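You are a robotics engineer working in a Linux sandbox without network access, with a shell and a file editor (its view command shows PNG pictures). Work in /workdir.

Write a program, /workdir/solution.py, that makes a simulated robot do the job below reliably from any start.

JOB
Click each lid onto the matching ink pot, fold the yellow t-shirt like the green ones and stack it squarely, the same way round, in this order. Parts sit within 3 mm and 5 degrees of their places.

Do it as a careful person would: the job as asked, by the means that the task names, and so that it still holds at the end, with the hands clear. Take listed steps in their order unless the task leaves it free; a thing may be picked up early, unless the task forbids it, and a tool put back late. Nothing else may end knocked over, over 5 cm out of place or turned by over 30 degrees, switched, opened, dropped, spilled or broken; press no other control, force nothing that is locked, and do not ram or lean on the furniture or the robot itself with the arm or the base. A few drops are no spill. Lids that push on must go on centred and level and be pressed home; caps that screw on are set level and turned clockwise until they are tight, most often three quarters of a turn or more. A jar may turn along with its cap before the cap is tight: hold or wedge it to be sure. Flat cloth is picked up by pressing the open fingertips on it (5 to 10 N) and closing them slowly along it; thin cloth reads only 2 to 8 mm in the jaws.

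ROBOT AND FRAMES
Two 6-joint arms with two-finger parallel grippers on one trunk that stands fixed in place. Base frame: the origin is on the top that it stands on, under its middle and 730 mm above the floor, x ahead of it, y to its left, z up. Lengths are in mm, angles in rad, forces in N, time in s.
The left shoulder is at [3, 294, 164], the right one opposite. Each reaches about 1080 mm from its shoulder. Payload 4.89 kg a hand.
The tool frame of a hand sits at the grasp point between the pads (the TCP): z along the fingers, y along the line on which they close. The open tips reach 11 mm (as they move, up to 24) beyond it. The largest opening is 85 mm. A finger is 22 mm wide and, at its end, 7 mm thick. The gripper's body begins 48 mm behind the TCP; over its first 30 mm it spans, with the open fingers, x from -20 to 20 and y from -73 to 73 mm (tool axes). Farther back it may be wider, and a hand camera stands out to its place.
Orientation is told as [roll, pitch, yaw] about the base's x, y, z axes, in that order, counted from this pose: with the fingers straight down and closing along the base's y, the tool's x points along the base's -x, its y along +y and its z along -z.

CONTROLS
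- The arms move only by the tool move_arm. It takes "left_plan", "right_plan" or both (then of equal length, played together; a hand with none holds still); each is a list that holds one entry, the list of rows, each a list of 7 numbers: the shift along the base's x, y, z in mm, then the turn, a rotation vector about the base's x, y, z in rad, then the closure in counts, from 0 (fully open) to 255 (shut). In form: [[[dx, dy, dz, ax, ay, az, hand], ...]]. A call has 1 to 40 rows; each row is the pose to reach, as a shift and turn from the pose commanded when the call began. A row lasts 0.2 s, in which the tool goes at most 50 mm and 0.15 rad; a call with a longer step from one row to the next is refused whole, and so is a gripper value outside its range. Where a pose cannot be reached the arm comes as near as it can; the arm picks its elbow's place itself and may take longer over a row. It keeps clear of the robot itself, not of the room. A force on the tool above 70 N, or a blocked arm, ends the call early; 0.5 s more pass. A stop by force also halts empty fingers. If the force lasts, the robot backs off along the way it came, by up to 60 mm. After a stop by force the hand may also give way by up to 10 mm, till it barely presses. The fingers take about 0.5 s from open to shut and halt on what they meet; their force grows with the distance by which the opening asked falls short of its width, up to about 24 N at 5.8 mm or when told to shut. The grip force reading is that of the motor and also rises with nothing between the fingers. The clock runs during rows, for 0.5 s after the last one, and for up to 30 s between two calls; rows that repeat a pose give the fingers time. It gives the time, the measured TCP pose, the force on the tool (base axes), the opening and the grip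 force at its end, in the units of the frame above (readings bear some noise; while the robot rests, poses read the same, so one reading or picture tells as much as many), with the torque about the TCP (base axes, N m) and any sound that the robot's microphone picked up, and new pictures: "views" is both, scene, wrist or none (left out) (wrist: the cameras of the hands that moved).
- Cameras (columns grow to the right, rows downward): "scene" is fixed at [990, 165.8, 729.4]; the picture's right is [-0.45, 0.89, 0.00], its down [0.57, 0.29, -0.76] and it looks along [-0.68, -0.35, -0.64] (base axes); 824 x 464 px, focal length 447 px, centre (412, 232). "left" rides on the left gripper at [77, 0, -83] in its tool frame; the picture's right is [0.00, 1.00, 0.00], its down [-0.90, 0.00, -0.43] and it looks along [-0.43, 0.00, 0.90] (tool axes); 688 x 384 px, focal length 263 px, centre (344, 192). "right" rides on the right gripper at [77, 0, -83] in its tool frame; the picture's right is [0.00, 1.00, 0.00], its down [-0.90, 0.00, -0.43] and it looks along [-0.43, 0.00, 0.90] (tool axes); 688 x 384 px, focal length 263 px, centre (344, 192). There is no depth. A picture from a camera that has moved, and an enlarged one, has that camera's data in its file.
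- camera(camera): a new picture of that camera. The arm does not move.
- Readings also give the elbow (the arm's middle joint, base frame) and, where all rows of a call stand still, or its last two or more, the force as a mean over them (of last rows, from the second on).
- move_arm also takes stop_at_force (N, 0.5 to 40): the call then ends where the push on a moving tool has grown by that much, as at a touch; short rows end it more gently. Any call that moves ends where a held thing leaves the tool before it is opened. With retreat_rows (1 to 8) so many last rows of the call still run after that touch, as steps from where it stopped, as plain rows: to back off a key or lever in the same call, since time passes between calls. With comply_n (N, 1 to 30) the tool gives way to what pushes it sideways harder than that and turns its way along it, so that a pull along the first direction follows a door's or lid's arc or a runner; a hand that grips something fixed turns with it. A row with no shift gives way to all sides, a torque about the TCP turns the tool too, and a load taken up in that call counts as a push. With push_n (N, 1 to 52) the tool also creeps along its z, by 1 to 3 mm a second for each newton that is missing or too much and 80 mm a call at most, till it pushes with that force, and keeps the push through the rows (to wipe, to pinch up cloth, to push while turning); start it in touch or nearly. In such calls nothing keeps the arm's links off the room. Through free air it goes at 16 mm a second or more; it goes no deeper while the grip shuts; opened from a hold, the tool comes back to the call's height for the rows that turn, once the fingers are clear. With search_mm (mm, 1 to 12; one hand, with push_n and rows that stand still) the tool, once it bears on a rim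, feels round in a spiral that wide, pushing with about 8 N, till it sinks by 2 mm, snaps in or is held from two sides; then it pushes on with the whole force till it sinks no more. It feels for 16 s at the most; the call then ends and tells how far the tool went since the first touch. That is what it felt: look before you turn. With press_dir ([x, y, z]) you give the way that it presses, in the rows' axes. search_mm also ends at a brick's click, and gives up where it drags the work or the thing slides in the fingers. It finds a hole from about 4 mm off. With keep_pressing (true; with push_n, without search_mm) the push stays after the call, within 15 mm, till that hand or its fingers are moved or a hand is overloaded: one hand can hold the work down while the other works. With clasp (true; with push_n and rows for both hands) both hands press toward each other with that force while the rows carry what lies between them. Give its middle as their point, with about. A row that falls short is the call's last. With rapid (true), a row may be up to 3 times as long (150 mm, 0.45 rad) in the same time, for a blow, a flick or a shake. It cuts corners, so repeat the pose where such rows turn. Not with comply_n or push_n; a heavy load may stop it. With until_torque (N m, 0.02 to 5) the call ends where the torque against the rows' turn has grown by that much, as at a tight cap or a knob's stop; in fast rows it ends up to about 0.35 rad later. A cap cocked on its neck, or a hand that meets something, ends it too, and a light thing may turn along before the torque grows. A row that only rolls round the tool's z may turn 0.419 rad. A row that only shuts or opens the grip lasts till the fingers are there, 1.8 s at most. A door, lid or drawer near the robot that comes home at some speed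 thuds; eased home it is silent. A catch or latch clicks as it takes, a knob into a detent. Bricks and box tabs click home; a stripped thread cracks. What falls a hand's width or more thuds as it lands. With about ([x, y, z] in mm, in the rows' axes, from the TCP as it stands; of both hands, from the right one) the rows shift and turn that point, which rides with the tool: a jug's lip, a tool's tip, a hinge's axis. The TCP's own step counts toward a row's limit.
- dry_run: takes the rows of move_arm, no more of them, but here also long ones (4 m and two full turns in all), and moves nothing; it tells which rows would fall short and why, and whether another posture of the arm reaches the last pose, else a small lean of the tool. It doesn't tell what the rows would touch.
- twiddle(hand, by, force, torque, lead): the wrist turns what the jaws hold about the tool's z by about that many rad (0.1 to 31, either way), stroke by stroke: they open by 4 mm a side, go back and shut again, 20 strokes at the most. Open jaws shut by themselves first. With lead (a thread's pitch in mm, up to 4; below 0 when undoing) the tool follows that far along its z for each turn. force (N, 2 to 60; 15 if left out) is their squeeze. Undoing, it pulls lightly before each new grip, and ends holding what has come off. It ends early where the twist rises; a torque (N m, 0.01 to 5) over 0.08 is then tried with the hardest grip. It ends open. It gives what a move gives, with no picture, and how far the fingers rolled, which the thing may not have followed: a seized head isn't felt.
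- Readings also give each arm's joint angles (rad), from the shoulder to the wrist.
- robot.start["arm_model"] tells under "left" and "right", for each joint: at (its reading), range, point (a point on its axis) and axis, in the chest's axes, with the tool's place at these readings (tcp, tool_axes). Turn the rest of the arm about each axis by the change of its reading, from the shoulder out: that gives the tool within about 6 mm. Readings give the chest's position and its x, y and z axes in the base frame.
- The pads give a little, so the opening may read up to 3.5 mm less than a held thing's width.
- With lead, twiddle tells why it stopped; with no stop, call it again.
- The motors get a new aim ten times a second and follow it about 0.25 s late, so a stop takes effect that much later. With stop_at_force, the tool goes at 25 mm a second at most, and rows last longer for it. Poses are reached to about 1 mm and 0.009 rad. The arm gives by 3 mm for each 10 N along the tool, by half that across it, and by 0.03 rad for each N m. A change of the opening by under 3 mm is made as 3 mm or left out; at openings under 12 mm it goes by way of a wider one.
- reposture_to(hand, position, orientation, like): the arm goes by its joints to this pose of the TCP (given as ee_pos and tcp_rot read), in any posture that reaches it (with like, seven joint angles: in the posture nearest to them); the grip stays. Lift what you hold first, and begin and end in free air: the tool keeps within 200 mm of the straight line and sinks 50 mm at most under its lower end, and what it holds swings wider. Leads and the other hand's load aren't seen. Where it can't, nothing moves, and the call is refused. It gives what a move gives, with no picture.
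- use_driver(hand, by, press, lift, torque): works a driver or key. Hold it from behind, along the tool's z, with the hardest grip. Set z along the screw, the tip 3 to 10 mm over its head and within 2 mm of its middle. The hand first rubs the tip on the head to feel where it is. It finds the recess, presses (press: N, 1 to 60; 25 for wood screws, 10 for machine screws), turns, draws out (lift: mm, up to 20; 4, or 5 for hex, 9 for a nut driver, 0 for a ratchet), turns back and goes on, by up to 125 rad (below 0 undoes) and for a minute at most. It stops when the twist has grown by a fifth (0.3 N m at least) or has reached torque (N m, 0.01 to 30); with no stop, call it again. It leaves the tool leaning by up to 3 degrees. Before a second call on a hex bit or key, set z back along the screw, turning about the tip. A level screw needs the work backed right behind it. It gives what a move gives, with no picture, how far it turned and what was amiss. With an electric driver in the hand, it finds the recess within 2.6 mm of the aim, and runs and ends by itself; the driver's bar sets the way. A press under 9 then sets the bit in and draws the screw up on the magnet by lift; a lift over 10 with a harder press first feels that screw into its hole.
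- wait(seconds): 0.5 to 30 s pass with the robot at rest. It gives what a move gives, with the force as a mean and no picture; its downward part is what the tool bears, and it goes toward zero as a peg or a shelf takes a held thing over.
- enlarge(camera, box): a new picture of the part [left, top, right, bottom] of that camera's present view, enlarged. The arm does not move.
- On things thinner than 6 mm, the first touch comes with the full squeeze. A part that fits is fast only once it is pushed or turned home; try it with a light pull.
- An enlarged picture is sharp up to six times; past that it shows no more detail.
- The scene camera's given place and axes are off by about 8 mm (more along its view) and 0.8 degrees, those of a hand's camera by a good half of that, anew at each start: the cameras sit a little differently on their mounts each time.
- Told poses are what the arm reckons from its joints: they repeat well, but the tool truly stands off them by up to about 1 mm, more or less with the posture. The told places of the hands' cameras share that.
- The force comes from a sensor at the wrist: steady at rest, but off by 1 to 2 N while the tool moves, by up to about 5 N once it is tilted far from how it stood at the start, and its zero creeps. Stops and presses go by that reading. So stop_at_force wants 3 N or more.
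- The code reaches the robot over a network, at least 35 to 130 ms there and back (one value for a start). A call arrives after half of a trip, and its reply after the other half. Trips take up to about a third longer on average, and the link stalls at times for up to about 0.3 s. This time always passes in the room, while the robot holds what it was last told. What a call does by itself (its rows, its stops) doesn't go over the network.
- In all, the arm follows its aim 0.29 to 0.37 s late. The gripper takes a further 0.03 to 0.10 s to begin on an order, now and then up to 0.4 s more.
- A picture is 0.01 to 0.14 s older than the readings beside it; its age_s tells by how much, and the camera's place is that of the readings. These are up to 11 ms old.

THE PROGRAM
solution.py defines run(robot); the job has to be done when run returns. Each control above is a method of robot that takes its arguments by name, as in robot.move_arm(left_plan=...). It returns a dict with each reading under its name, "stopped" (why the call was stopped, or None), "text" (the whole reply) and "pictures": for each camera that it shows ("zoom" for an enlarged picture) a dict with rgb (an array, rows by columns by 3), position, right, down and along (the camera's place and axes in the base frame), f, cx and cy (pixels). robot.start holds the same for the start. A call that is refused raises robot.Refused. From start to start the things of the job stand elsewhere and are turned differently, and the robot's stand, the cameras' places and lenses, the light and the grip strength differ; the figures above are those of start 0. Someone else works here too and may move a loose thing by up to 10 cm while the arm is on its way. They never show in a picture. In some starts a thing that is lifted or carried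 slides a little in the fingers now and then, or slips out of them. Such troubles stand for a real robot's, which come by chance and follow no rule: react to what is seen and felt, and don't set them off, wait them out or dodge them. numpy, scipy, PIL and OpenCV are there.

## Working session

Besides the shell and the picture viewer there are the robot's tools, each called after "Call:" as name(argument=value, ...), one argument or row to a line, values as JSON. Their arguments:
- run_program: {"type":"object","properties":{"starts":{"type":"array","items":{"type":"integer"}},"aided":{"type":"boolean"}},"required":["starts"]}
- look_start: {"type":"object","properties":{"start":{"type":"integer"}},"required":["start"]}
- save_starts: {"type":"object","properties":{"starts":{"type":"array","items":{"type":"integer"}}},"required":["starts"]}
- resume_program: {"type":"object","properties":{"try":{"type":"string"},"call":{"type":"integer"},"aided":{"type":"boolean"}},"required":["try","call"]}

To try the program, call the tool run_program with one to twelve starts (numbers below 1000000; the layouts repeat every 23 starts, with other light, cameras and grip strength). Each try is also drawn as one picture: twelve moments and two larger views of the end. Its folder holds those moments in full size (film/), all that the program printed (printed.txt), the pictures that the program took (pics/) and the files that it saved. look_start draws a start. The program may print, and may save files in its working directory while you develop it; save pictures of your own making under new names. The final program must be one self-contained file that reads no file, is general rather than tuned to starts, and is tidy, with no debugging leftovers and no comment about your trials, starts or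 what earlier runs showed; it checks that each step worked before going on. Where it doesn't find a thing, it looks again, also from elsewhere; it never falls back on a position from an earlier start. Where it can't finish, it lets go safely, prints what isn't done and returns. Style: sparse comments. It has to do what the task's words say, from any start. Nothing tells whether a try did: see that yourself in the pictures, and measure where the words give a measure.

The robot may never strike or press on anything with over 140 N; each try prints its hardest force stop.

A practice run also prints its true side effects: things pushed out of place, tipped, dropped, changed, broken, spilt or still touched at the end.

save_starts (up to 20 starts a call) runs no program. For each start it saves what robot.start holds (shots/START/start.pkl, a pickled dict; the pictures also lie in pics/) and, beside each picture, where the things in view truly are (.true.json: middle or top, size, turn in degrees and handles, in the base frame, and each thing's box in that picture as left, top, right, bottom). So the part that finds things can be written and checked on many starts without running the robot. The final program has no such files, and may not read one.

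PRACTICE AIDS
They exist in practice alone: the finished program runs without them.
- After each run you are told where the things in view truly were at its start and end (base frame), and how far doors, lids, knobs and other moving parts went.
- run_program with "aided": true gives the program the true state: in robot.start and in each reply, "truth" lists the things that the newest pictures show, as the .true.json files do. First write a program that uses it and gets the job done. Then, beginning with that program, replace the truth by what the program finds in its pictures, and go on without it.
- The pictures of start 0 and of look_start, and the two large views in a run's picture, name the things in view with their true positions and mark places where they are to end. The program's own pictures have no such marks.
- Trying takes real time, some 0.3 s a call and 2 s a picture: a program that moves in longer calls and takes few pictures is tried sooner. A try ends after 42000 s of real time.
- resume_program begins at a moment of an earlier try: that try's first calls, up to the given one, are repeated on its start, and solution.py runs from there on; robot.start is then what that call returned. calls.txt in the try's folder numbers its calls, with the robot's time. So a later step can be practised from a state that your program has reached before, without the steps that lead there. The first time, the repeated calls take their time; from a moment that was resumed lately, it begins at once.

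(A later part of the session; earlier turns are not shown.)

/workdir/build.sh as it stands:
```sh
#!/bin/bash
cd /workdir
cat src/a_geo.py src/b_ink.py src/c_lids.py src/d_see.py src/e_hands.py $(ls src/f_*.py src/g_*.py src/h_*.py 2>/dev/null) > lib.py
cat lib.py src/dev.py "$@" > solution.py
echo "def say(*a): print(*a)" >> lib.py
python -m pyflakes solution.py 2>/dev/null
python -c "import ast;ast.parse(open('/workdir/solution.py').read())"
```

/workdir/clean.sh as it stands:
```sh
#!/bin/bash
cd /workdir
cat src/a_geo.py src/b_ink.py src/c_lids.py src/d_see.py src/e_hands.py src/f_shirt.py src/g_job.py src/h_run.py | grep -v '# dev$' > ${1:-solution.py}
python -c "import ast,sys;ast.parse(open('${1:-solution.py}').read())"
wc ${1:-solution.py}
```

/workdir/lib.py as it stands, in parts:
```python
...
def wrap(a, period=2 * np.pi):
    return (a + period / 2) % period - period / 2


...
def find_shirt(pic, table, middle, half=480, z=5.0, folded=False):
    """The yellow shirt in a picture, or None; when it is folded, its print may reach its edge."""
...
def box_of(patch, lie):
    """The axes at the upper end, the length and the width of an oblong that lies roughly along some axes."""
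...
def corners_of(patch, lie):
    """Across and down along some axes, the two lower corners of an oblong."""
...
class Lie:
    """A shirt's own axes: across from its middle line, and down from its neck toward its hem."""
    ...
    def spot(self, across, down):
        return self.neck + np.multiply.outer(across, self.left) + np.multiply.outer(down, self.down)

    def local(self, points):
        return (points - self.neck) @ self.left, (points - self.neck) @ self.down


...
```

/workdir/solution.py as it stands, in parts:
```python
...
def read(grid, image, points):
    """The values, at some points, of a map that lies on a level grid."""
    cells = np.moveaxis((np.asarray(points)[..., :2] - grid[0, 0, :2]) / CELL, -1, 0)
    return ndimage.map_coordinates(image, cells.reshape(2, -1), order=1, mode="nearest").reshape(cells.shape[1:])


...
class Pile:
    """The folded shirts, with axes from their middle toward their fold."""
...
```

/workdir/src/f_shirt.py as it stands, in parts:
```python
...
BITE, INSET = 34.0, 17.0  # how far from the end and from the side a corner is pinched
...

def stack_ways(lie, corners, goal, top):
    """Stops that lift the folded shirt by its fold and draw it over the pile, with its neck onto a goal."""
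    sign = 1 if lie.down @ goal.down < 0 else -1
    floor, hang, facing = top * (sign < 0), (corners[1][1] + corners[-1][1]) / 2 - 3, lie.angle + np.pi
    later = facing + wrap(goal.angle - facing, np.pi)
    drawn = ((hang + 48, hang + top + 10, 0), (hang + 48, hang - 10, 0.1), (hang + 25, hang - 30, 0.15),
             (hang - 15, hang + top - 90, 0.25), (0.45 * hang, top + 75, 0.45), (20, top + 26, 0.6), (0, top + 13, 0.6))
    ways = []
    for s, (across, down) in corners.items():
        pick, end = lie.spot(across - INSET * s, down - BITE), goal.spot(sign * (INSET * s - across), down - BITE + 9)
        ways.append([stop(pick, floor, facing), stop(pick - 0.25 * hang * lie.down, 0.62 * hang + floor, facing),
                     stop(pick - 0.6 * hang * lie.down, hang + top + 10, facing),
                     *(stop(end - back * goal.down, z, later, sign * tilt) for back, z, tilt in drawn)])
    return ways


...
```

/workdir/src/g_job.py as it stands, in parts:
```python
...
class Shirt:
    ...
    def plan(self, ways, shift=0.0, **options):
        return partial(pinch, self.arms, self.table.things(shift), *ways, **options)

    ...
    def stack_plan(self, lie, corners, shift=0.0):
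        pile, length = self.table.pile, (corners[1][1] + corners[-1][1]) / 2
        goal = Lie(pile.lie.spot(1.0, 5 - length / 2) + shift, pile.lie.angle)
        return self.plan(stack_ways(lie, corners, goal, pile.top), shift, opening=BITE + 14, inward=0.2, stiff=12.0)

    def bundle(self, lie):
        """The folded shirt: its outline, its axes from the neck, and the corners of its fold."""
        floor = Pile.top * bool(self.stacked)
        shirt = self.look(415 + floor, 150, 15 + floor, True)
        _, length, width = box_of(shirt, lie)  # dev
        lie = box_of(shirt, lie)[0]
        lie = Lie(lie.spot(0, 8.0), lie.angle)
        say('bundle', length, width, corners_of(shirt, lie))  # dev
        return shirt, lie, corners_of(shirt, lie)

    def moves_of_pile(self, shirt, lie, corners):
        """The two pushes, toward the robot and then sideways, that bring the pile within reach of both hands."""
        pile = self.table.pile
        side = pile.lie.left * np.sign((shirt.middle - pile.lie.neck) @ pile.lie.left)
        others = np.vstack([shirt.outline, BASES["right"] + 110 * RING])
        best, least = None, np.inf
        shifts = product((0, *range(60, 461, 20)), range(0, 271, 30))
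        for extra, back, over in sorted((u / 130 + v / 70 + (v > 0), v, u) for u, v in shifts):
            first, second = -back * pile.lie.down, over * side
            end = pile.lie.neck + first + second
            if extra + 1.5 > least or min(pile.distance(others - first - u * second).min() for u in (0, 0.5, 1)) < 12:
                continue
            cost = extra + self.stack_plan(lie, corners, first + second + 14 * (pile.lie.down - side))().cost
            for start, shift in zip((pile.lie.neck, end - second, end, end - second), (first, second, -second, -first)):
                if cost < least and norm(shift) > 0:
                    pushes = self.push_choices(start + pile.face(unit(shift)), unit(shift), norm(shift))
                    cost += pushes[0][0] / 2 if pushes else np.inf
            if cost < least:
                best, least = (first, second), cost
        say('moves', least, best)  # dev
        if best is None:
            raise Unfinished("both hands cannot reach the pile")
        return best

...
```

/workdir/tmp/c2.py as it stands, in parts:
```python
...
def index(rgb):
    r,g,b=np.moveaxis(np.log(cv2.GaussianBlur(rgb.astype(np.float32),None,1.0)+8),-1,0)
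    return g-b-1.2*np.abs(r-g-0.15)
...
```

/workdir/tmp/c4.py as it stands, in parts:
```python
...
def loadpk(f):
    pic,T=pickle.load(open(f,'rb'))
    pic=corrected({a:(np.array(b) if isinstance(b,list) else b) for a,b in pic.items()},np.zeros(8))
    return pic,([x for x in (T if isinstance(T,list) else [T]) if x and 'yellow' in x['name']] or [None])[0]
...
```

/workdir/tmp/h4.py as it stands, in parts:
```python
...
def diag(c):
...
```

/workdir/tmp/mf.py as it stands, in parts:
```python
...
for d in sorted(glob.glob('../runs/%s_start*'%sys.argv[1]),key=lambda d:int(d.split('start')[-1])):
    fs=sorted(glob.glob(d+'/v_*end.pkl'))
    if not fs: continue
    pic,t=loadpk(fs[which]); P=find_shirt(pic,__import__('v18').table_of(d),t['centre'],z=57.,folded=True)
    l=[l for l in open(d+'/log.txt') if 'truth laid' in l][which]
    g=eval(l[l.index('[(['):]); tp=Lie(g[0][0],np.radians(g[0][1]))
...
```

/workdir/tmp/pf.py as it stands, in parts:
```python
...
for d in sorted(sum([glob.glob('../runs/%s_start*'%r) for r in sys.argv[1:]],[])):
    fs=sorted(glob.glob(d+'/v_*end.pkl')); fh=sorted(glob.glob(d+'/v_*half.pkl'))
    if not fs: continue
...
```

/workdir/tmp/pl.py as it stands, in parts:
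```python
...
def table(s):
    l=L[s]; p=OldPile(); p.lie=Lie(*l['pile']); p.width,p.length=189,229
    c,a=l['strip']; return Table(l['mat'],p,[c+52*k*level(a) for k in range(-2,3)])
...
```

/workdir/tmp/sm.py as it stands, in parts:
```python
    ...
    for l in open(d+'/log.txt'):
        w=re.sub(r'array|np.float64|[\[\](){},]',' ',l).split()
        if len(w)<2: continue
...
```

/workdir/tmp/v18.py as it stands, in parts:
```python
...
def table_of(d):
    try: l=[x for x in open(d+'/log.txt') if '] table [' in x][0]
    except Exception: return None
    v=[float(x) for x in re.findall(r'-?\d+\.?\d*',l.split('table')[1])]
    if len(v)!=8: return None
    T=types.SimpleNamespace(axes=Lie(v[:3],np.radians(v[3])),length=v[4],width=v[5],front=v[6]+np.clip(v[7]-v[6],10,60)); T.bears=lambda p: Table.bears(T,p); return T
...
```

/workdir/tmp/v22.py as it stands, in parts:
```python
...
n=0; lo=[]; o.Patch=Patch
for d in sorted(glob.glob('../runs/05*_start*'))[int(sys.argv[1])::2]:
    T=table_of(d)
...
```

View /workdir/tmp/a.png

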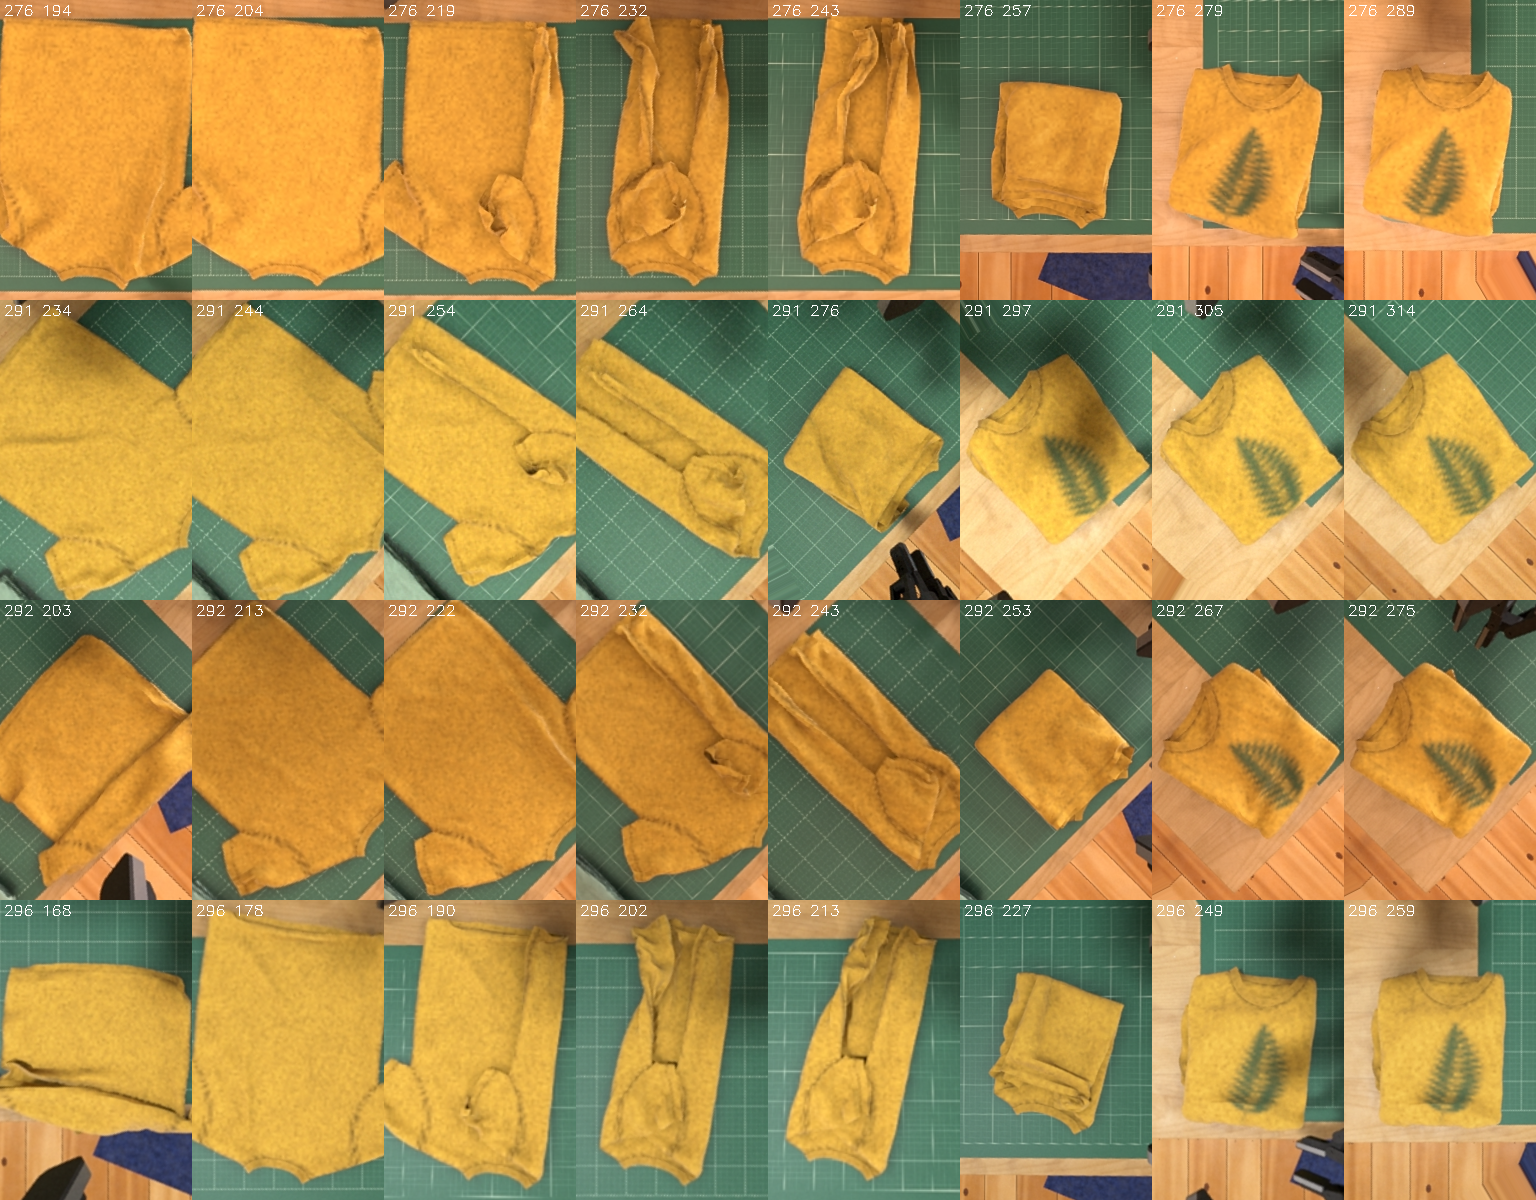

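```bash
cd /workdir/tmp && cat > v23.py <<'E'
from v18 import *
rows=[];names=[]
for d in sorted(glob.glob('../runs/05*_start*'))+sorted(glob.glob('../runs/04[45]_start*')):
    T=table_of(d)
    if not T: continue
    L=[l.replace('np.float64','') for l in open(d+'/log.txt')]
    half=sorted(glob.glob(d+'/v_*half.pkl')); end=sorted(glob.glob(d+'/v_*end.pkl'))
    tl=[l for l in L if 'truth laid' in l]; pl=[l for l in L if '] pile ' in l]
    if len(half)!=1 or not end or len(tl)!=1: continue
    g=eval(tl[0][tl[0].index('[(['):]); 
    if len(g)<2: continue
    g.sort(key=lambda x:-x[1]); tp=Lie(g[0][0],np.radians(g[0][1]))
    seen=float(re.search(r'\] (-?[\d.]+) \[\(',pl[-1]).group(1))
    pic,t=loadpk(half[0]); P=find_shirt(pic,T,t['centre'],z=15.,folded=True)
    lie,l,w=box_of(P,Lie(P.middle,T.axes.angle+np.pi)); c=corners_of(P,lie)
    skew=np.degrees((c[1][1]-c[-1][1])/150); asym=(c[1][0]+c[-1][0])/2
    swing=np.degrees(wrap(tp.angle+np.pi-lie.angle))
    pic,t=loadpk(end[0]); Q=find_shirt(pic,T,t['centre'],z=57.,folded=True)
    l2,_,_=box_of(Q,tp); c2=corners_of(Q,Lie(l2.neck,tp.angle))
    rows.append([np.degrees(wrap(l2.angle-tp.angle)),skew,asym,swing,seen-g[0][1],-np.degrees((c2[1][1]-c2[-1][1])/150),tp.local(l2.spot(0,20))[0],tp.local(l2.spot(0,200))[0]]); names.append(d[8:])
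R=np.array(rows); np.set_printoptions(precision=2,suppress=True,linewidth=150)
print(len(R),'ang skew asym swing pileerr foldang neck_x fold_x'); print(R.mean(0)); print(R.std(0)); print(np.corrcoef(R.T)[[0,5,6,7]])
for k in (0,5,6,7):
    A=np.c_[R[:,1:5],np.ones(len(R))]; x=np.linalg.lstsq(A,R[:,k],rcond=None)[0]; print(k,x,(R[:,k]-A@x).std(), np.sqrt(np.diag(np.linalg.inv(A.T@A)))*(R[:,k]-A@x).std())
pickle.dump((names,R),open('v23.pkl','wb'))
E
python v23.py
```

```text
65 ang skew asym swing pileerr foldang neck_x fold_x
[-1.   -0.36 -0.06  1.35 -0.55 -2.67  1.93 -1.2 ]
[2.61 2.54 1.75 7.23 1.05 2.6  6.69 5.68]
[[ 1.    0.33 -0.24  0.01  0.34  0.59 -0.73  0.59]
 [ 0.59  0.65 -0.14 -0.05  0.25  1.   -0.35  0.44]
 [-0.73 -0.2   0.07 -0.08 -0.07 -0.35  1.    0.13]
 [ 0.59  0.24 -0.27 -0.08  0.42  0.44  0.13  1.  ]]
0 [ 0.33 -0.24  0.03  0.92 -0.43] 2.223899654580992 [0.12 0.17 0.04 0.26 0.32]
5 [ 0.74  0.1   0.04  0.73 -2.05] 1.782387270660676 [0.09 0.13 0.03 0.21 0.26]
6 [-0.62  0.02 -0.12 -0.5   1.6 ] 6.469874099392464 [0.34 0.49 0.11 0.76 0.93]
7 [ 0.42 -0.74 -0.03  2.37  0.25] 4.77456371683035 [0.25 0.36 0.08 0.56 0.68]
```

```bash
cd /workdir && python - <<'E'
p='src/f_shirt.py'; s=open(p).read()
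old=s[s.index('def stack_ways('):s.index('    later = facing + wrap(goal.angle - facing, np.pi)\n    drawn = ((hang + 48')]
new='''def stack_ways(lie, corners, pile, top):
    """Stops that lift the folded shirt by its fold and draw it over the pile, which is given by its axes."""
    sign, length = 1 if lie.down @ pile.down < 0 else -1, (corners[1][1] + corners[-1][1]) / 2
    # a slanting fold turns the shirt as it hangs
    angle = pile.angle + 0.02 - sign * np.clip((corners[1][1] - corners[-1][1]) / 380, -0.04, 0.04)
    goal = Lie(Lie(pile.neck, angle).spot(1.0, 5 - length / 2), angle)
    floor, hang, facing = top * (sign < 0), length - 3, lie.angle + np.pi
'''
s=s.replace(old,new); open(p,'w').write(s)
p='src/g_job.py'; s=open(p).read()
old=s[s.index('        pile, length = self.table.pile, (corners[1][1]'):s.index('    def bundle(self, lie)')]
new='''        pile = self.table.pile
        ways = stack_ways(lie, corners, Lie(pile.lie.neck + shift, pile.lie.angle), pile.top)
        return self.plan(ways, shift, opening=BITE + 14, inward=0.2, stiff=12.0)

'''
s=s.replace(old,new); open(p,'w').write(s)
E
./build.sh src/xdev.py; ./clean.sh && python tmp/lint.py solution.py; diff old/solution_059.py solution.py; python - <<'E'
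import importlib.util, numpy as np
def load(f):
    sp=importlib.util.spec_from_file_location('o',f); o=importlib.util.module_from_spec(sp); sp.loader.exec_module(o); return o
np.set_printoptions(precision=2,suppress=True)
out=[]
for m in (load('old/solution_059.py'),load('solution.py')):
    S=m.Shirt(None,[]); S.table=type('T',(),{})(); S.table.pile=m.Pile(m.Lie([560,-450,0],0.05)); S.plan=lambda ways,*a,**k: np.array(ways)
    out.append([S.stack_plan(m.Lie([650,-200,0],3.1),{1:(90,215+d),-1:(-90,215-d)},np.array([10,20,0.])) for d in (0,3.8,-6)])
for a,b in zip(*out): print(np.abs(a-b).max((0,1)),(b-a)[:,-1,:2].ravel())
E
rm -rf __pycache__ old/__pycache__; cp solution.py old/solution_060.py
```

```text
  2499  17110 128303 solution.py
unused globals ['LEANS', 'run']
unused attrs set() unused methods set()
long 0
1780,1783c1780,1786
< def stack_ways(lie, corners, goal, top):
<     """Stops that lift the folded shirt by its fold and draw it over the pile, with its neck onto a goal."""
<     sign = 1 if lie.down @ goal.down < 0 else -1
<     floor, hang, facing = top * (sign < 0), (corners[1][1] + corners[-1][1]) / 2 - 3, lie.angle + np.pi
---
> def stack_ways(lie, corners, pile, top):
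>     """Stops that lift the folded shirt by its fold and draw it over the pile, which is given by its axes."""
>     sign, length = 1 if lie.down @ pile.down < 0 else -1, (corners[1][1] + corners[-1][1]) / 2
>     # a slanting fold turns the shirt as it hangs
>     angle = pile.angle + 0.02 - sign * np.clip((corners[1][1] - corners[-1][1]) / 380, -0.04, 0.04)
>     goal = Lie(Lie(pile.neck, angle).spot(1.0, 5 - length / 2), angle)
>     floor, hang, facing = top * (sign < 0), length - 3, lie.angle + np.pi
2344,2346c2347,2349
<         pile, length = self.table.pile, (corners[1][1] + corners[-1][1]) / 2
<         goal = Lie(pile.lie.spot(1.0, 5 - length / 2) + shift, pile.lie.angle)
<         return self.plan(stack_ways(lie, corners, goal, pile.top), shift, opening=BITE + 14, inward=0.2, stiff=12.0)
---
>         pile = self.table.pile
>         ways = stack_ways(lie, corners, Lie(pile.lie.neck + shift, pile.lie.angle), pile.top)
>         return self.plan(ways, shift, opening=BITE + 14, inward=0.2, stiff=12.0)
[1.64 3.53 0.   0.02 0.  ] [ 1.33  1.83 -1.58  1.66]
[0. 0. 0. 0. 0.] [ 0. -0.  0. -0.]
[4.4  8.9  0.   0.05 0.  ] [ 3.38  4.47 -4.17  4.52]
```

Call:
run_program(
  starts=[301,302,303,304,305,306,307,308,309,310,311,312],
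)

```text
start 301: the program ran to its end; ended at 532 s after 201 calls; force stops 0; side effects: none; picture: runs/060_start301/film.png
truly, at the start (base frame, mm): ink pot strip middle [571.0, 111.0, 21.0], turned 107.0 degrees; green pot lid middle [486.0, 173.0, 11.0], turned 107.0 degrees; blue pot lid middle [697.0, 220.0, 11.0], turned -17.0 degrees; red pot lid middle [426.0, 154.0, 11.0], turned 107.0 degrees; purple pot lid middle [607.0, 210.0, 11.0], turned 107.0 degrees; black pot lid middle [547.0, 191.0, 11.0], turned 107.0 degrees; yellow t-shirt middle [323.0, -590.0, 33.0], its own corners (two of the hem, then the upper outer ends) [[276.0, -573.0, 1.0], [342.0, -577.0, 1.0], [409.0, -574.0, 1.0], [258.0, -628.0, 1.0]], the middle of its top edge [367.0, -587.0, 39.0], 18% lying open; folded green t-shirt middle [611.0, -579.0, 31.0], turned 93.0 degrees; inking mat middle [559.0, 151.0, 3.0], turned 107.0 degrees
truly, at the end (base frame, mm): ink pot strip middle [573.0, 110.0, 21.0], turned 107.0 degrees; green pot lid middle [672.0, 140.0, 33.0], turned 109.0 degrees; blue pot lid middle [622.0, 125.0, 33.0], turned -15.0 degrees; red pot lid middle [573.0, 110.0, 33.0], turned 109.0 degrees; purple pot lid middle [523.0, 95.0, 33.0], turned 109.0 degrees; black pot lid middle [473.0, 79.0, 33.0], turned 109.0 degrees; yellow t-shirt middle [621.0, -568.0, 56.0], its own corners (two of the hem, then the upper outer ends) [[540.0, -614.0, 48.0], [545.0, -509.0, 53.0], [576.0, -578.0, 55.0], [590.0, -551.0, 48.0]], the middle of its top edge [502.0, -556.0, 43.0], 28% lying open; folded green t-shirt middle [616.0, -569.0, 31.0], turned 92.0 degrees; folded green t-shirt middle [616.0, -571.0, 10.0], turned 90.0 degrees
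Done.

start 302: the program ran to its end; ended at 747 s after 267 calls; force stops 0; side effects: none; picture: runs/060_start302/film.png
truly, at the start (base frame, mm): ink pot strip middle [255.0, 85.0, 21.0], turned -92.0 degrees; green pot lid middle [324.0, 193.0, 11.0], turned -7.0 degrees; blue pot lid middle [394.0, 186.0, 11.0], turned -46.0 degrees; red pot lid middle [262.0, 172.0, 11.0], turned -152.0 degrees; purple pot lid middle [448.0, 97.0, 11.0], turned 8.0 degrees; black pot lid middle [528.0, 94.0, 11.0], turned 163.0 degrees; yellow t-shirt middle [169.0, -639.0, 33.0], its own corners (two of the hem, then the upper outer ends) [[120.0, -630.0, 1.0], [185.0, -624.0, 1.0], [251.0, -610.0, 1.0], [110.0, -686.0, 1.0]], the middle of its top edge [211.0, -630.0, 39.0], 18% lying open; folded green t-shirt middle [481.0, -642.0, 31.0], turned 92.0 degrees; folded green t-shirt middle [482.0, -646.0, 10.0], turned 89.0 degrees; inking mat middle [412.0, 135.0, 3.0], turned 89.0 degrees
truly, at the end (base frame, mm): ink pot strip middle [257.0, 87.0, 21.0], turned -92.0 degrees; green pot lid middle [153.0, 90.0, 33.0], turned -11.0 degrees; blue pot lid middle [205.0, 89.0, 33.0], turned -47.0 degrees; red pot lid middle [257.0, 87.0, 33.0], turned -154.0 degrees; purple pot lid middle [309.0, 85.0, 33.0], turned 6.0 degrees; black pot lid middle [361.0, 84.0, 33.0], turned 162.0 degrees; yellow t-shirt middle [486.0, -626.0, 54.0], its own corners (two of the hem, then the upper outer ends) [[398.0, -707.0, 49.0], [402.0, -581.0, 51.0], [442.0, -553.0, 72.0], [464.0, -604.0, 48.0]], the middle of its top edge [365.0, -642.0, 43.0], 30% lying open; folded green t-shirt middle [479.0, -629.0, 31.0], turned 93.0 degrees; folded green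 t-shirt middle [478.0, -631.0, 10.0], turned 91.0 degrees
Done.

start 303: the program ran to its end; ended at 597 s after 222 calls; force stops 0; side effects: none; picture: runs/060_start303/film.png
truly, at the start (base frame, mm): ink pot strip middle [607.0, 89.0, 21.0], turned 90.0 degrees; green pot lid middle [546.0, 150.0, 11.0], turned 177.0 degrees; blue pot lid middle [763.0, 192.0, 10.0], turned -157.0 degrees; red pot lid middle [488.0, 190.0, 11.0], turned 165.0 degrees; purple pot lid middle [662.0, 162.0, 11.0], turned -152.0 degrees; black pot lid middle [606.0, 173.0, 11.0], turned 90.0 degrees; yellow t-shirt middle [362.0, -603.0, 33.0], its own corners (two of the hem, then the upper outer ends) [[317.0, -581.0, 1.0], [382.0, -592.0, 1.0], [449.0, -597.0, 1.0], [293.0, -633.0, 1.0]], the middle of its top edge [406.0, -605.0, 39.0], 18% lying open; inking mat middle [607.0, 131.0, 3.0], turned 90.0 degrees; folded green t-shirt middle [671.0, -627.0, 31.0], turned 94.0 degrees; folded green t-shirt middle [670.0, -633.0, 10.0], turned 91.0 degrees
truly, at the end (base frame, mm): ink pot strip middle [609.0, 89.0, 21.0], turned 90.0 degrees; green pot lid middle [713.0, 90.0, 33.0], turned 117.0 degrees; blue pot lid middle [661.0, 89.0, 33.0], turned -171.0 degrees; red pot lid middle [609.0, 89.0, 33.0], turned 166.0 degrees; purple pot lid middle [557.0, 89.0, 33.0], turned -151.0 degrees; black pot lid middle [505.0, 89.0, 33.0], turned 91.0 degrees; yellow t-shirt middle [663.0, -618.0, 54.0], its own corners (two of the hem, then the upper outer ends) [[584.0, -694.0, 51.0], [581.0, -552.0, 46.0], [619.0, -639.0, 61.0], [629.0, -589.0, 55.0]], the middle of its top edge [545.0, -607.0, 41.0], 30% lying open; folded green t-shirt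 middle [661.0, -623.0, 31.0], turned 94.0 degrees
Done.

start 304: the program ran to its end; ended at 2406 s after 830 calls; force stops 0; side effects: none; picture: runs/060_start304/film.png
truly, at the start (base frame, mm): ink pot strip middle [185.0, 65.0, 21.0], turned 101.0 degrees; green pot lid middle [116.0, 165.0, 11.0], turned 132.0 degrees; blue pot lid middle [282.0, 303.0, 11.0], turned -77.0 degrees; red pot lid middle [25.0, 129.0, 9.0], turned 70.0 degrees; purple pot lid middle [204.0, 292.0, 11.0], turned 81.0 degrees; black pot lid middle [162.0, 207.0, 11.0], turned 132.0 degrees; yellow t-shirt middle [544.0, -538.0, 33.0], its own corners (two of the hem, then the upper outer ends) [[512.0, -577.0, 1.0], [538.0, -517.0, 1.0], [558.0, -452.0, 1.0], [557.0, -612.0, 1.0]], the middle of its top edge [556.0, -496.0, 40.0], 18% lying open; folded green t-shirt middle [735.0, -296.0, 31.0], turned 135.0 degrees; folded green t-shirt middle [738.0, -296.0, 10.0], turned 132.0 degrees
truly, at the end (base frame, mm): ink pot strip middle [252.0, 11.0, 15.0], turned 97.0 degrees; green pot lid middle [300.0, -54.0, 5.0], turned -7.0 degrees; blue pot lid middle [303.0, 18.0, 27.0], turned -90.0 degrees; red pot lid middle [252.0, 11.0, 27.0], turned 90.0 degrees; purple pot lid middle [200.0, 5.0, 27.0], turned 136.0 degrees; black pot lid middle [148.0, -2.0, 27.0], turned 122.0 degrees; yellow t-shirt middle [458.0, -162.0, 9.0], its own corners (two of the hem, then the upper outer ends) [[271.0, -279.0, 7.0], [282.0, -258.0, 17.0], [588.0, -110.0, 10.0], [546.0, -116.0, 33.0]], the middle of its top edge [630.0, -89.0, 4.0], 47% lying open; folded green t-shirt middle [757.0, -282.0, 31.0], turned 139.0 degrees; folded green t-shirt middle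 [739.0, -295.0, 10.0], turned 132.0 degrees
Not done: the green lid (the green lid has not clicked onto its pot); the shirt (the shirt does not lie neatly folded on the pile)

start 305: the program ran to its end; ended at 591 s after 231 calls; force stops 0; side effects: none; picture: runs/060_start305/film.png
truly, at the start (base frame, mm): ink pot strip middle [613.0, 102.0, 21.0], turned 84.0 degrees; green pot lid middle [559.0, 192.0, 11.0], turned 84.0 degrees; blue pot lid middle [741.0, 210.0, 10.0], turned -19.0 degrees; red pot lid middle [496.0, 199.0, 11.0], turned 84.0 degrees; purple pot lid middle [684.0, 179.0, 11.0], turned 84.0 degrees; black pot lid middle [621.0, 186.0, 11.0], turned 84.0 degrees; yellow t-shirt middle [360.0, -648.0, 33.0], its own corners (two of the hem, then the upper outer ends) [[311.0, -636.0, 1.0], [377.0, -634.0, 1.0], [443.0, -624.0, 1.0], [298.0, -691.0, 1.0]], the middle of its top edge [403.0, -642.0, 40.0], 18% lying open; folded green t-shirt middle [663.0, -622.0, 31.0], turned 97.0 degrees; inking mat middle [617.0, 144.0, 3.0], turned 84.0 degrees; folded green t-shirt middle [663.0, -630.0, 10.0], turned 94.0 degrees
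truly, at the end (base frame, mm): ink pot strip middle [616.0, 101.0, 21.0], turned 84.0 degrees; green pot lid middle [719.0, 90.0, 33.0], turned 78.0 degrees; blue pot lid middle [668.0, 96.0, 33.0], turned -114.0 degrees; red pot lid middle [616.0, 101.0, 33.0], turned 77.0 degrees; purple pot lid middle [564.0, 106.0, 33.0], turned 78.0 degrees; black pot lid middle [512.0, 111.0, 33.0], turned 78.0 degrees; yellow t-shirt middle [661.0, -618.0, 54.0], its own corners (two of the hem, then the upper outer ends) [[577.0, -703.0, 50.0], [606.0, -517.0, 35.0], [624.0, -652.0, 50.0], [608.0, -586.0, 50.0]], the middle of its top edge [539.0, -629.0, 42.0], 31% lying open
Done.

start 306: the program ran to its end; ended at 612 s after 222 calls; force stops 0; side effects: none; picture: runs/060_start306/film.png
truly, at the start (base frame, mm): ink pot strip middle [579.0, 74.0, 21.0], turned 100.0 degrees; green pot lid middle [502.0, 146.0, 11.0], turned 100.0 degrees; blue pot lid middle [716.0, 180.0, 11.0], turned 130.0 degrees; red pot lid middle [418.0, 107.0, 11.0], turned -110.0 degrees; purple pot lid middle [626.0, 168.0, 11.0], turned 100.0 degrees; black pot lid middle [552.0, 173.0, 11.0], turned 104.0 degrees; yellow t-shirt middle [336.0, -602.0, 33.0], its own corners (two of the hem, then the upper outer ends) [[294.0, -575.0, 1.0], [357.0, -594.0, 1.0], [423.0, -605.0, 1.0], [264.0, -624.0, 1.0]], the middle of its top edge [379.0, -609.0, 39.0], 18% lying open; inking mat middle [572.0, 116.0, 3.0], turned 100.0 degrees; folded green t-shirt middle [613.0, -605.0, 31.0], turned 89.0 degrees; folded green t-shirt middle [615.0, -607.0, 10.0], turned 87.0 degrees
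truly, at the end (base frame, mm): ink pot strip middle [580.0, 75.0, 21.0], turned 100.0 degrees; green pot lid middle [683.0, 94.0, 33.0], turned 95.0 degrees; blue pot lid middle [632.0, 85.0, 33.0], turned 126.0 degrees; red pot lid middle [580.0, 75.0, 33.0], turned -115.0 degrees; purple pot lid middle [529.0, 66.0, 33.0], turned 95.0 degrees; black pot lid middle [478.0, 57.0, 33.0], turned 99.0 degrees; yellow t-shirt middle [608.0, -602.0, 53.0], its own corners (two of the hem, then the upper outer ends) [[518.0, -654.0, 49.0], [520.0, -549.0, 49.0], [588.0, -624.0, 51.0], [561.0, -569.0, 48.0]], the middle of its top edge [490.0, -595.0, 43.0], 30% lying open; folded green t-shirt middle [604.0, -601.0, 31.0], turned 91.0 degrees; folded green t-shirt middle [603.0, -601.0, 10.0], turned 89.0 degrees
Done.

start 307: the program ran to its end; ended at 663 s after 244 calls; force stops 0; side effects: none; picture: runs/060_start307/film.png
truly, at the start (base frame, mm): ink pot strip middle [618.0, 74.0, 21.0], turned 94.0 degrees; green pot lid middle [551.0, 194.0, 10.0], turned -86.0 degrees; blue pot lid middle [731.0, 201.0, 11.0], turned 19.0 degrees; red pot lid middle [499.0, 133.0, 11.0], turned 46.0 degrees; purple pot lid middle [685.0, 139.0, 11.0], turned -173.0 degrees; black pot lid middle [612.0, 158.0, 11.0], turned 94.0 degrees; yellow t-shirt middle [408.0, -661.0, 33.0], its own corners (two of the hem, then the upper outer ends) [[362.0, -642.0, 1.0], [427.0, -649.0, 1.0], [494.0, -649.0, 1.0], [341.0, -695.0, 1.0]], the middle of its top edge [452.0, -661.0, 39.0], 19% lying open; folded green t-shirt middle [663.0, -575.0, 31.0], turned 92.0 degrees; folded green t-shirt middle [664.0, -580.0, 10.0], turned 90.0 degrees; inking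 mat middle [615.0, 116.0, 3.0], turned 94.0 degrees
truly, at the end (base frame, mm): ink pot strip middle [623.0, 75.0, 21.0], turned 94.0 degrees; green pot lid middle [727.0, 82.0, 33.0], turned -172.0 degrees; blue pot lid middle [675.0, 79.0, 33.0], turned -68.0 degrees; red pot lid middle [623.0, 75.0, 33.0], turned 80.0 degrees; purple pot lid middle [571.0, 72.0, 33.0], turned 131.0 degrees; black pot lid middle [519.0, 68.0, 33.0], turned 97.0 degrees; yellow t-shirt middle [659.0, -570.0, 53.0], its own corners (two of the hem, then the upper outer ends) [[570.0, -619.0, 48.0], [586.0, -512.0, 48.0], [623.0, -587.0, 58.0], [614.0, -546.0, 48.0]], the middle of its top edge [539.0, -577.0, 41.0], 31% lying open; folded green t-shirt middle [655.0, -571.0, 31.0], turned 90.0 degrees; folded green t-shirt middle [652.0, -571.0, 10.0], turned 88.0 degrees
Done.

start 308: the program ran to its end; ended at 616 s after 235 calls; force stops 0; side effects: none; picture: runs/060_start308/film.png
truly, at the start (base frame, mm): ink pot strip middle [683.0, 73.0, 21.0], turned -82.0 degrees; green pot lid middle [756.0, 159.0, 11.0], turned 53.0 degrees; blue pot lid middle [761.0, 234.0, 9.0], turned 130.0 degrees; red pot lid middle [498.0, 161.0, 11.0], turned -51.0 degrees; purple pot lid middle [670.0, 220.0, 11.0], turned -82.0 degrees; black pot lid middle [623.0, 185.0, 11.0], turned 94.0 degrees; yellow t-shirt middle [355.0, -662.0, 33.0], its own corners (two of the hem, then the upper outer ends) [[306.0, -651.0, 1.0], [371.0, -647.0, 1.0], [437.0, -636.0, 1.0], [295.0, -707.0, 1.0]], the middle of its top edge [397.0, -654.0, 39.0], 18% lying open; inking mat middle [626.0, 143.0, 3.0], turned 94.0 degrees; folded green t-shirt middle [671.0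, -594.0, 31.0], turned 95.0 degrees; folded green t-shirt middle [671.0, -599.0, 10.0], turned 92.0 degrees
truly, at the end (base frame, mm): ink pot strip middle [687.0, 74.0, 21.0], turned -81.0 degrees; green pot lid middle [584.0, 59.0, 33.0], turned 47.0 degrees; blue pot lid middle [635.0, 67.0, 33.0], turned 47.0 degrees; red pot lid middle [687.0, 74.0, 33.0], turned -58.0 degrees; purple pot lid middle [738.0, 82.0, 33.0], turned -74.0 degrees; black pot lid middle [790.0, 90.0, 33.0], turned 87.0 degrees; yellow t-shirt middle [662.0, -590.0, 55.0], its own corners (two of the hem, then the upper outer ends) [[580.0, -667.0, 49.0], [597.0, -513.0, 54.0], [610.0, -599.0, 56.0], [589.0, -578.0, 48.0]], the middle of its top edge [544.0, -567.0, 33.0], 31% lying open; folded green t-shirt middle [663.0, -590.0, 31.0], turned 89.0 degrees; folded green t-shirt middle [660.0, -591.0, 10.0], turned 88.0 degrees
Done.

start 309: the program ran to its end; ended at 569 s after 199 calls; force stops 0; side effects: none; picture: runs/060_start309/film.png
truly, at the start (base frame, mm): ink pot strip middle [483.0, 113.0, 21.0], turned -86.0 degrees; green pot lid middle [357.0, 194.0, 11.0], turned 92.0 degrees; blue pot lid middle [544.0, 216.0, 11.0], turned -79.0 degrees; red pot lid middle [294.0, 191.0, 11.0], turned 92.0 degrees; purple pot lid middle [420.0, 220.0, 11.0], turned -174.0 degrees; black pot lid middle [300.0, 130.0, 11.0], turned 77.0 degrees; yellow t-shirt middle [153.0, -660.0, 33.0], its own corners (two of the hem, then the upper outer ends) [[104.0, -652.0, 1.0], [168.0, -644.0, 1.0], [234.0, -629.0, 1.0], [95.0, -708.0, 1.0]], the middle of its top edge [195.0, -650.0, 40.0], 18% lying open; folded green t-shirt middle [473.0,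 -608.0, 31.0], turned 92.0 degrees; inking mat middle [422.0, 154.0, 3.0], turned 92.0 degrees; folded green t-shirt middle [475.0, -612.0, 10.0], turned 90.0 degrees
truly, at the end (base frame, mm): ink pot strip middle [485.0, 114.0, 21.0], turned -86.0 degrees; green pot lid middle [381.0, 106.0, 33.0], turned 97.0 degrees; blue pot lid middle [433.0, 110.0, 33.0], turned -74.0 degrees; red pot lid middle [485.0, 114.0, 33.0], turned 82.0 degrees; purple pot lid middle [537.0, 118.0, 33.0], turned 175.0 degrees; black pot lid middle [589.0, 122.0, 33.0], turned 40.0 degrees; yellow t-shirt middle [488.0, -608.0, 55.0], its own corners (two of the hem, then the upper outer ends) [[416.0, -679.0, 43.0], [408.0, -554.0, 50.0], [443.0, -659.0, 61.0], [416.0, -589.0, 48.0]], the middle of its top edge [369.0, -622.0, 43.0], 30% lying open; folded green t-shirt middle [477.0, -600.0, 31.0], turned 93.0 degrees; folded green t-shirt middle [476.0, -603.0, 10.0], turned 91.0 degrees
Done.

start 310: the program ran to its end; ended at 642 s after 239 calls; force stops 0; side effects: none; picture: runs/060_start310/film.png
truly, at the start (base frame, mm): ink pot strip middle [527.0, 98.0, 21.0], turned 90.0 degrees; green pot lid middle [363.0, 99.0, 9.0], turned 14.0 degrees; blue pot lid middle [645.0, 161.0, 11.0], turned -71.0 degrees; red pot lid middle [407.0, 197.0, 11.0], turned 55.0 degrees; purple pot lid middle [590.0, 182.0, 11.0], turned 90.0 degrees; black pot lid middle [527.0, 182.0, 11.0], turned 90.0 degrees; yellow t-shirt middle [264.0, -613.0, 33.0], its own corners (two of the hem, then the upper outer ends) [[217.0, -598.0, 1.0], [282.0, -600.0, 1.0], [349.0, -595.0, 1.0], [200.0, -652.0, 1.0]], the middle of its top edge [308.0, -609.0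, 40.0], 19% lying open; inking mat middle [527.0, 140.0, 3.0], turned 90.0 degrees; folded green t-shirt middle [560.0, -557.0, 31.0], turned 94.0 degrees; folded green t-shirt middle [560.0, -562.0, 10.0], turned 91.0 degrees
truly, at the end (base frame, mm): ink pot strip middle [534.0, 97.0, 21.0], turned 90.0 degrees; green pot lid middle [638.0, 97.0, 33.0], turned 14.0 degrees; blue pot lid middle [586.0, 97.0, 33.0], turned -101.0 degrees; red pot lid middle [534.0, 97.0, 33.0], turned 56.0 degrees; purple pot lid middle [482.0, 97.0, 33.0], turned 90.0 degrees; black pot lid middle [430.0, 97.0, 33.0], turned 90.0 degrees; yellow t-shirt middle [571.0, -547.0, 55.0], its own corners (two of the hem, then the upper outer ends) [[475.0, -591.0, 48.0], [502.0, -500.0, 50.0], [534.0, -573.0, 59.0], [532.0, -521.0, 54.0]], the middle of its top edge [455.0, -573.0, 43.0], 28% lying open; folded green t-shirt middle [565.0, -548.0, 31.0], turned 94.0 degrees; folded green t-shirt middle [564.0, -552.0, 10.0], turned 92.0 degrees
Done.

start 311: the program ran to its end; ended at 616 s after 232 calls; force stops 0; side effects: none; picture: runs/060_start311/film.png
truly, at the start (base frame, mm): ink pot strip middle [515.0, 108.0, 21.0], turned 90.0 degrees; green pot lid middle [450.0, 218.0, 11.0], turned -4.0 degrees; blue pot lid middle [671.0, 235.0, 8.0], turned 46.0 degrees; red pot lid middle [354.0, 183.0, 10.0], turned 52.0 degrees; purple pot lid middle [578.0, 192.0, 11.0], turned 90.0 degrees; black pot lid middle [508.0, 172.0, 11.0], turned -178.0 degrees; yellow t-shirt middle [248.0, -655.0, 33.0], its own corners (two of the hem, then the upper outer ends) [[202.0, -638.0, 1.0], [267.0, -643.0, 1.0], [334.0, -640.0, 1.0], [183.0, -691.0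, 1.0]], the middle of its top edge [292.0, -653.0, 39.0], 18% lying open; inking mat middle [515.0, 150.0, 3.0], turned 90.0 degrees; folded green t-shirt middle [569.0, -590.0, 31.0], turned 93.0 degrees; folded green t-shirt middle [569.0, -594.0, 10.0], turned 91.0 degrees
truly, at the end (base frame, mm): ink pot strip middle [517.0, 108.0, 21.0], turned 90.0 degrees; green pot lid middle [621.0, 108.0, 33.0], turned -4.0 degrees; blue pot lid middle [569.0, 108.0, 33.0], turned -13.0 degrees; red pot lid middle [517.0, 108.0, 33.0], turned 51.0 degrees; purple pot lid middle [465.0, 108.0, 33.0], turned 90.0 degrees; black pot lid middle [413.0, 108.0, 33.0], turned 137.0 degrees; yellow t-shirt middle [572.0, -588.0, 53.0], its own corners (two of the hem, then the upper outer ends) [[499.0, -650.0, 48.0], [501.0, -528.0, 50.0], [524.0, -618.0, 58.0], [505.0, -571.0, 47.0]], the middle of its top edge [451.0, -601.0, 31.0], 31% lying open; folded green t-shirt middle [570.0, -581.0, 31.0], turned 95.0 degrees; folded green t-shirt middle [568.0, -585.0, 10.0], turned 93.0 degrees
Done.

start 312: the program ran to its end; ended at 729 s after 269 calls; force stops 0; side effects: none; picture: runs/060_start312/film.png
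truly, at the start (base frame, mm): ink pot strip middle [527.0, 63.0, 21.0], turned 80.0 degrees; green pot lid middle [478.0, 179.0, 11.0], turned 126.0 degrees; blue pot lid middle [725.0, 151.0, 9.0], turned 110.0 degrees; red pot lid middle [410.0, 188.0, 11.0], turned -160.0 degrees; purple pot lid middle [644.0, 187.0, 11.0], turned -167.0 degrees; black pot lid middle [570.0, 181.0, 11.0], turned -73.0 degrees; yellow t-shirt middle [301.0, -618.0, 33.0], its own corners (two of the hem, then the upper outer ends) [[252.0, -607.0, 1.0], [317.0, -603.0, 1.0], [383.0, -591.0, 1.0], [241.0, -663.0, 1.0]], the middle of its top edge [343.0, -610.0, 40.0], 18% lying open; inking mat middle [560.0, 142.0, 3.0], turned 90.0 degrees; folded green t-shirt middle [610.0, -588.0, 31.0], turned 94.0 degrees
truly, at the end (base frame, mm): ink pot strip middle [531.0, 59.0, 20.0], turned 82.0 degrees; green pot lid middle [634.0, 43.0, 30.0], turned 117.0 degrees; blue pot lid middle [582.0, 50.0, 31.0], turned 99.0 degrees; red pot lid middle [531.0, 57.0, 32.0], turned -171.0 degrees; purple pot lid middle [479.0, 64.0, 33.0], turned -161.0 degrees; black pot lid middle [428.0, 71.0, 34.0], turned -82.0 degrees; yellow t-shirt middle [604.0, -582.0, 53.0], its own corners (two of the hem, then the upper outer ends) [[517.0, -632.0, 48.0], [520.0, -537.0, 52.0], [555.0, -613.0, 58.0], [545.0, -545.0, 54.0]], the middle of its top edge [489.0, -566.0, 43.0], 29% lying open; folded green t-shirt middle [600.0, -585.0, 31.0], turned 91.0 degrees; folded green t-shirt middle [598.0, -586.0, 10.0], turned 90.0 degrees
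Done.
```

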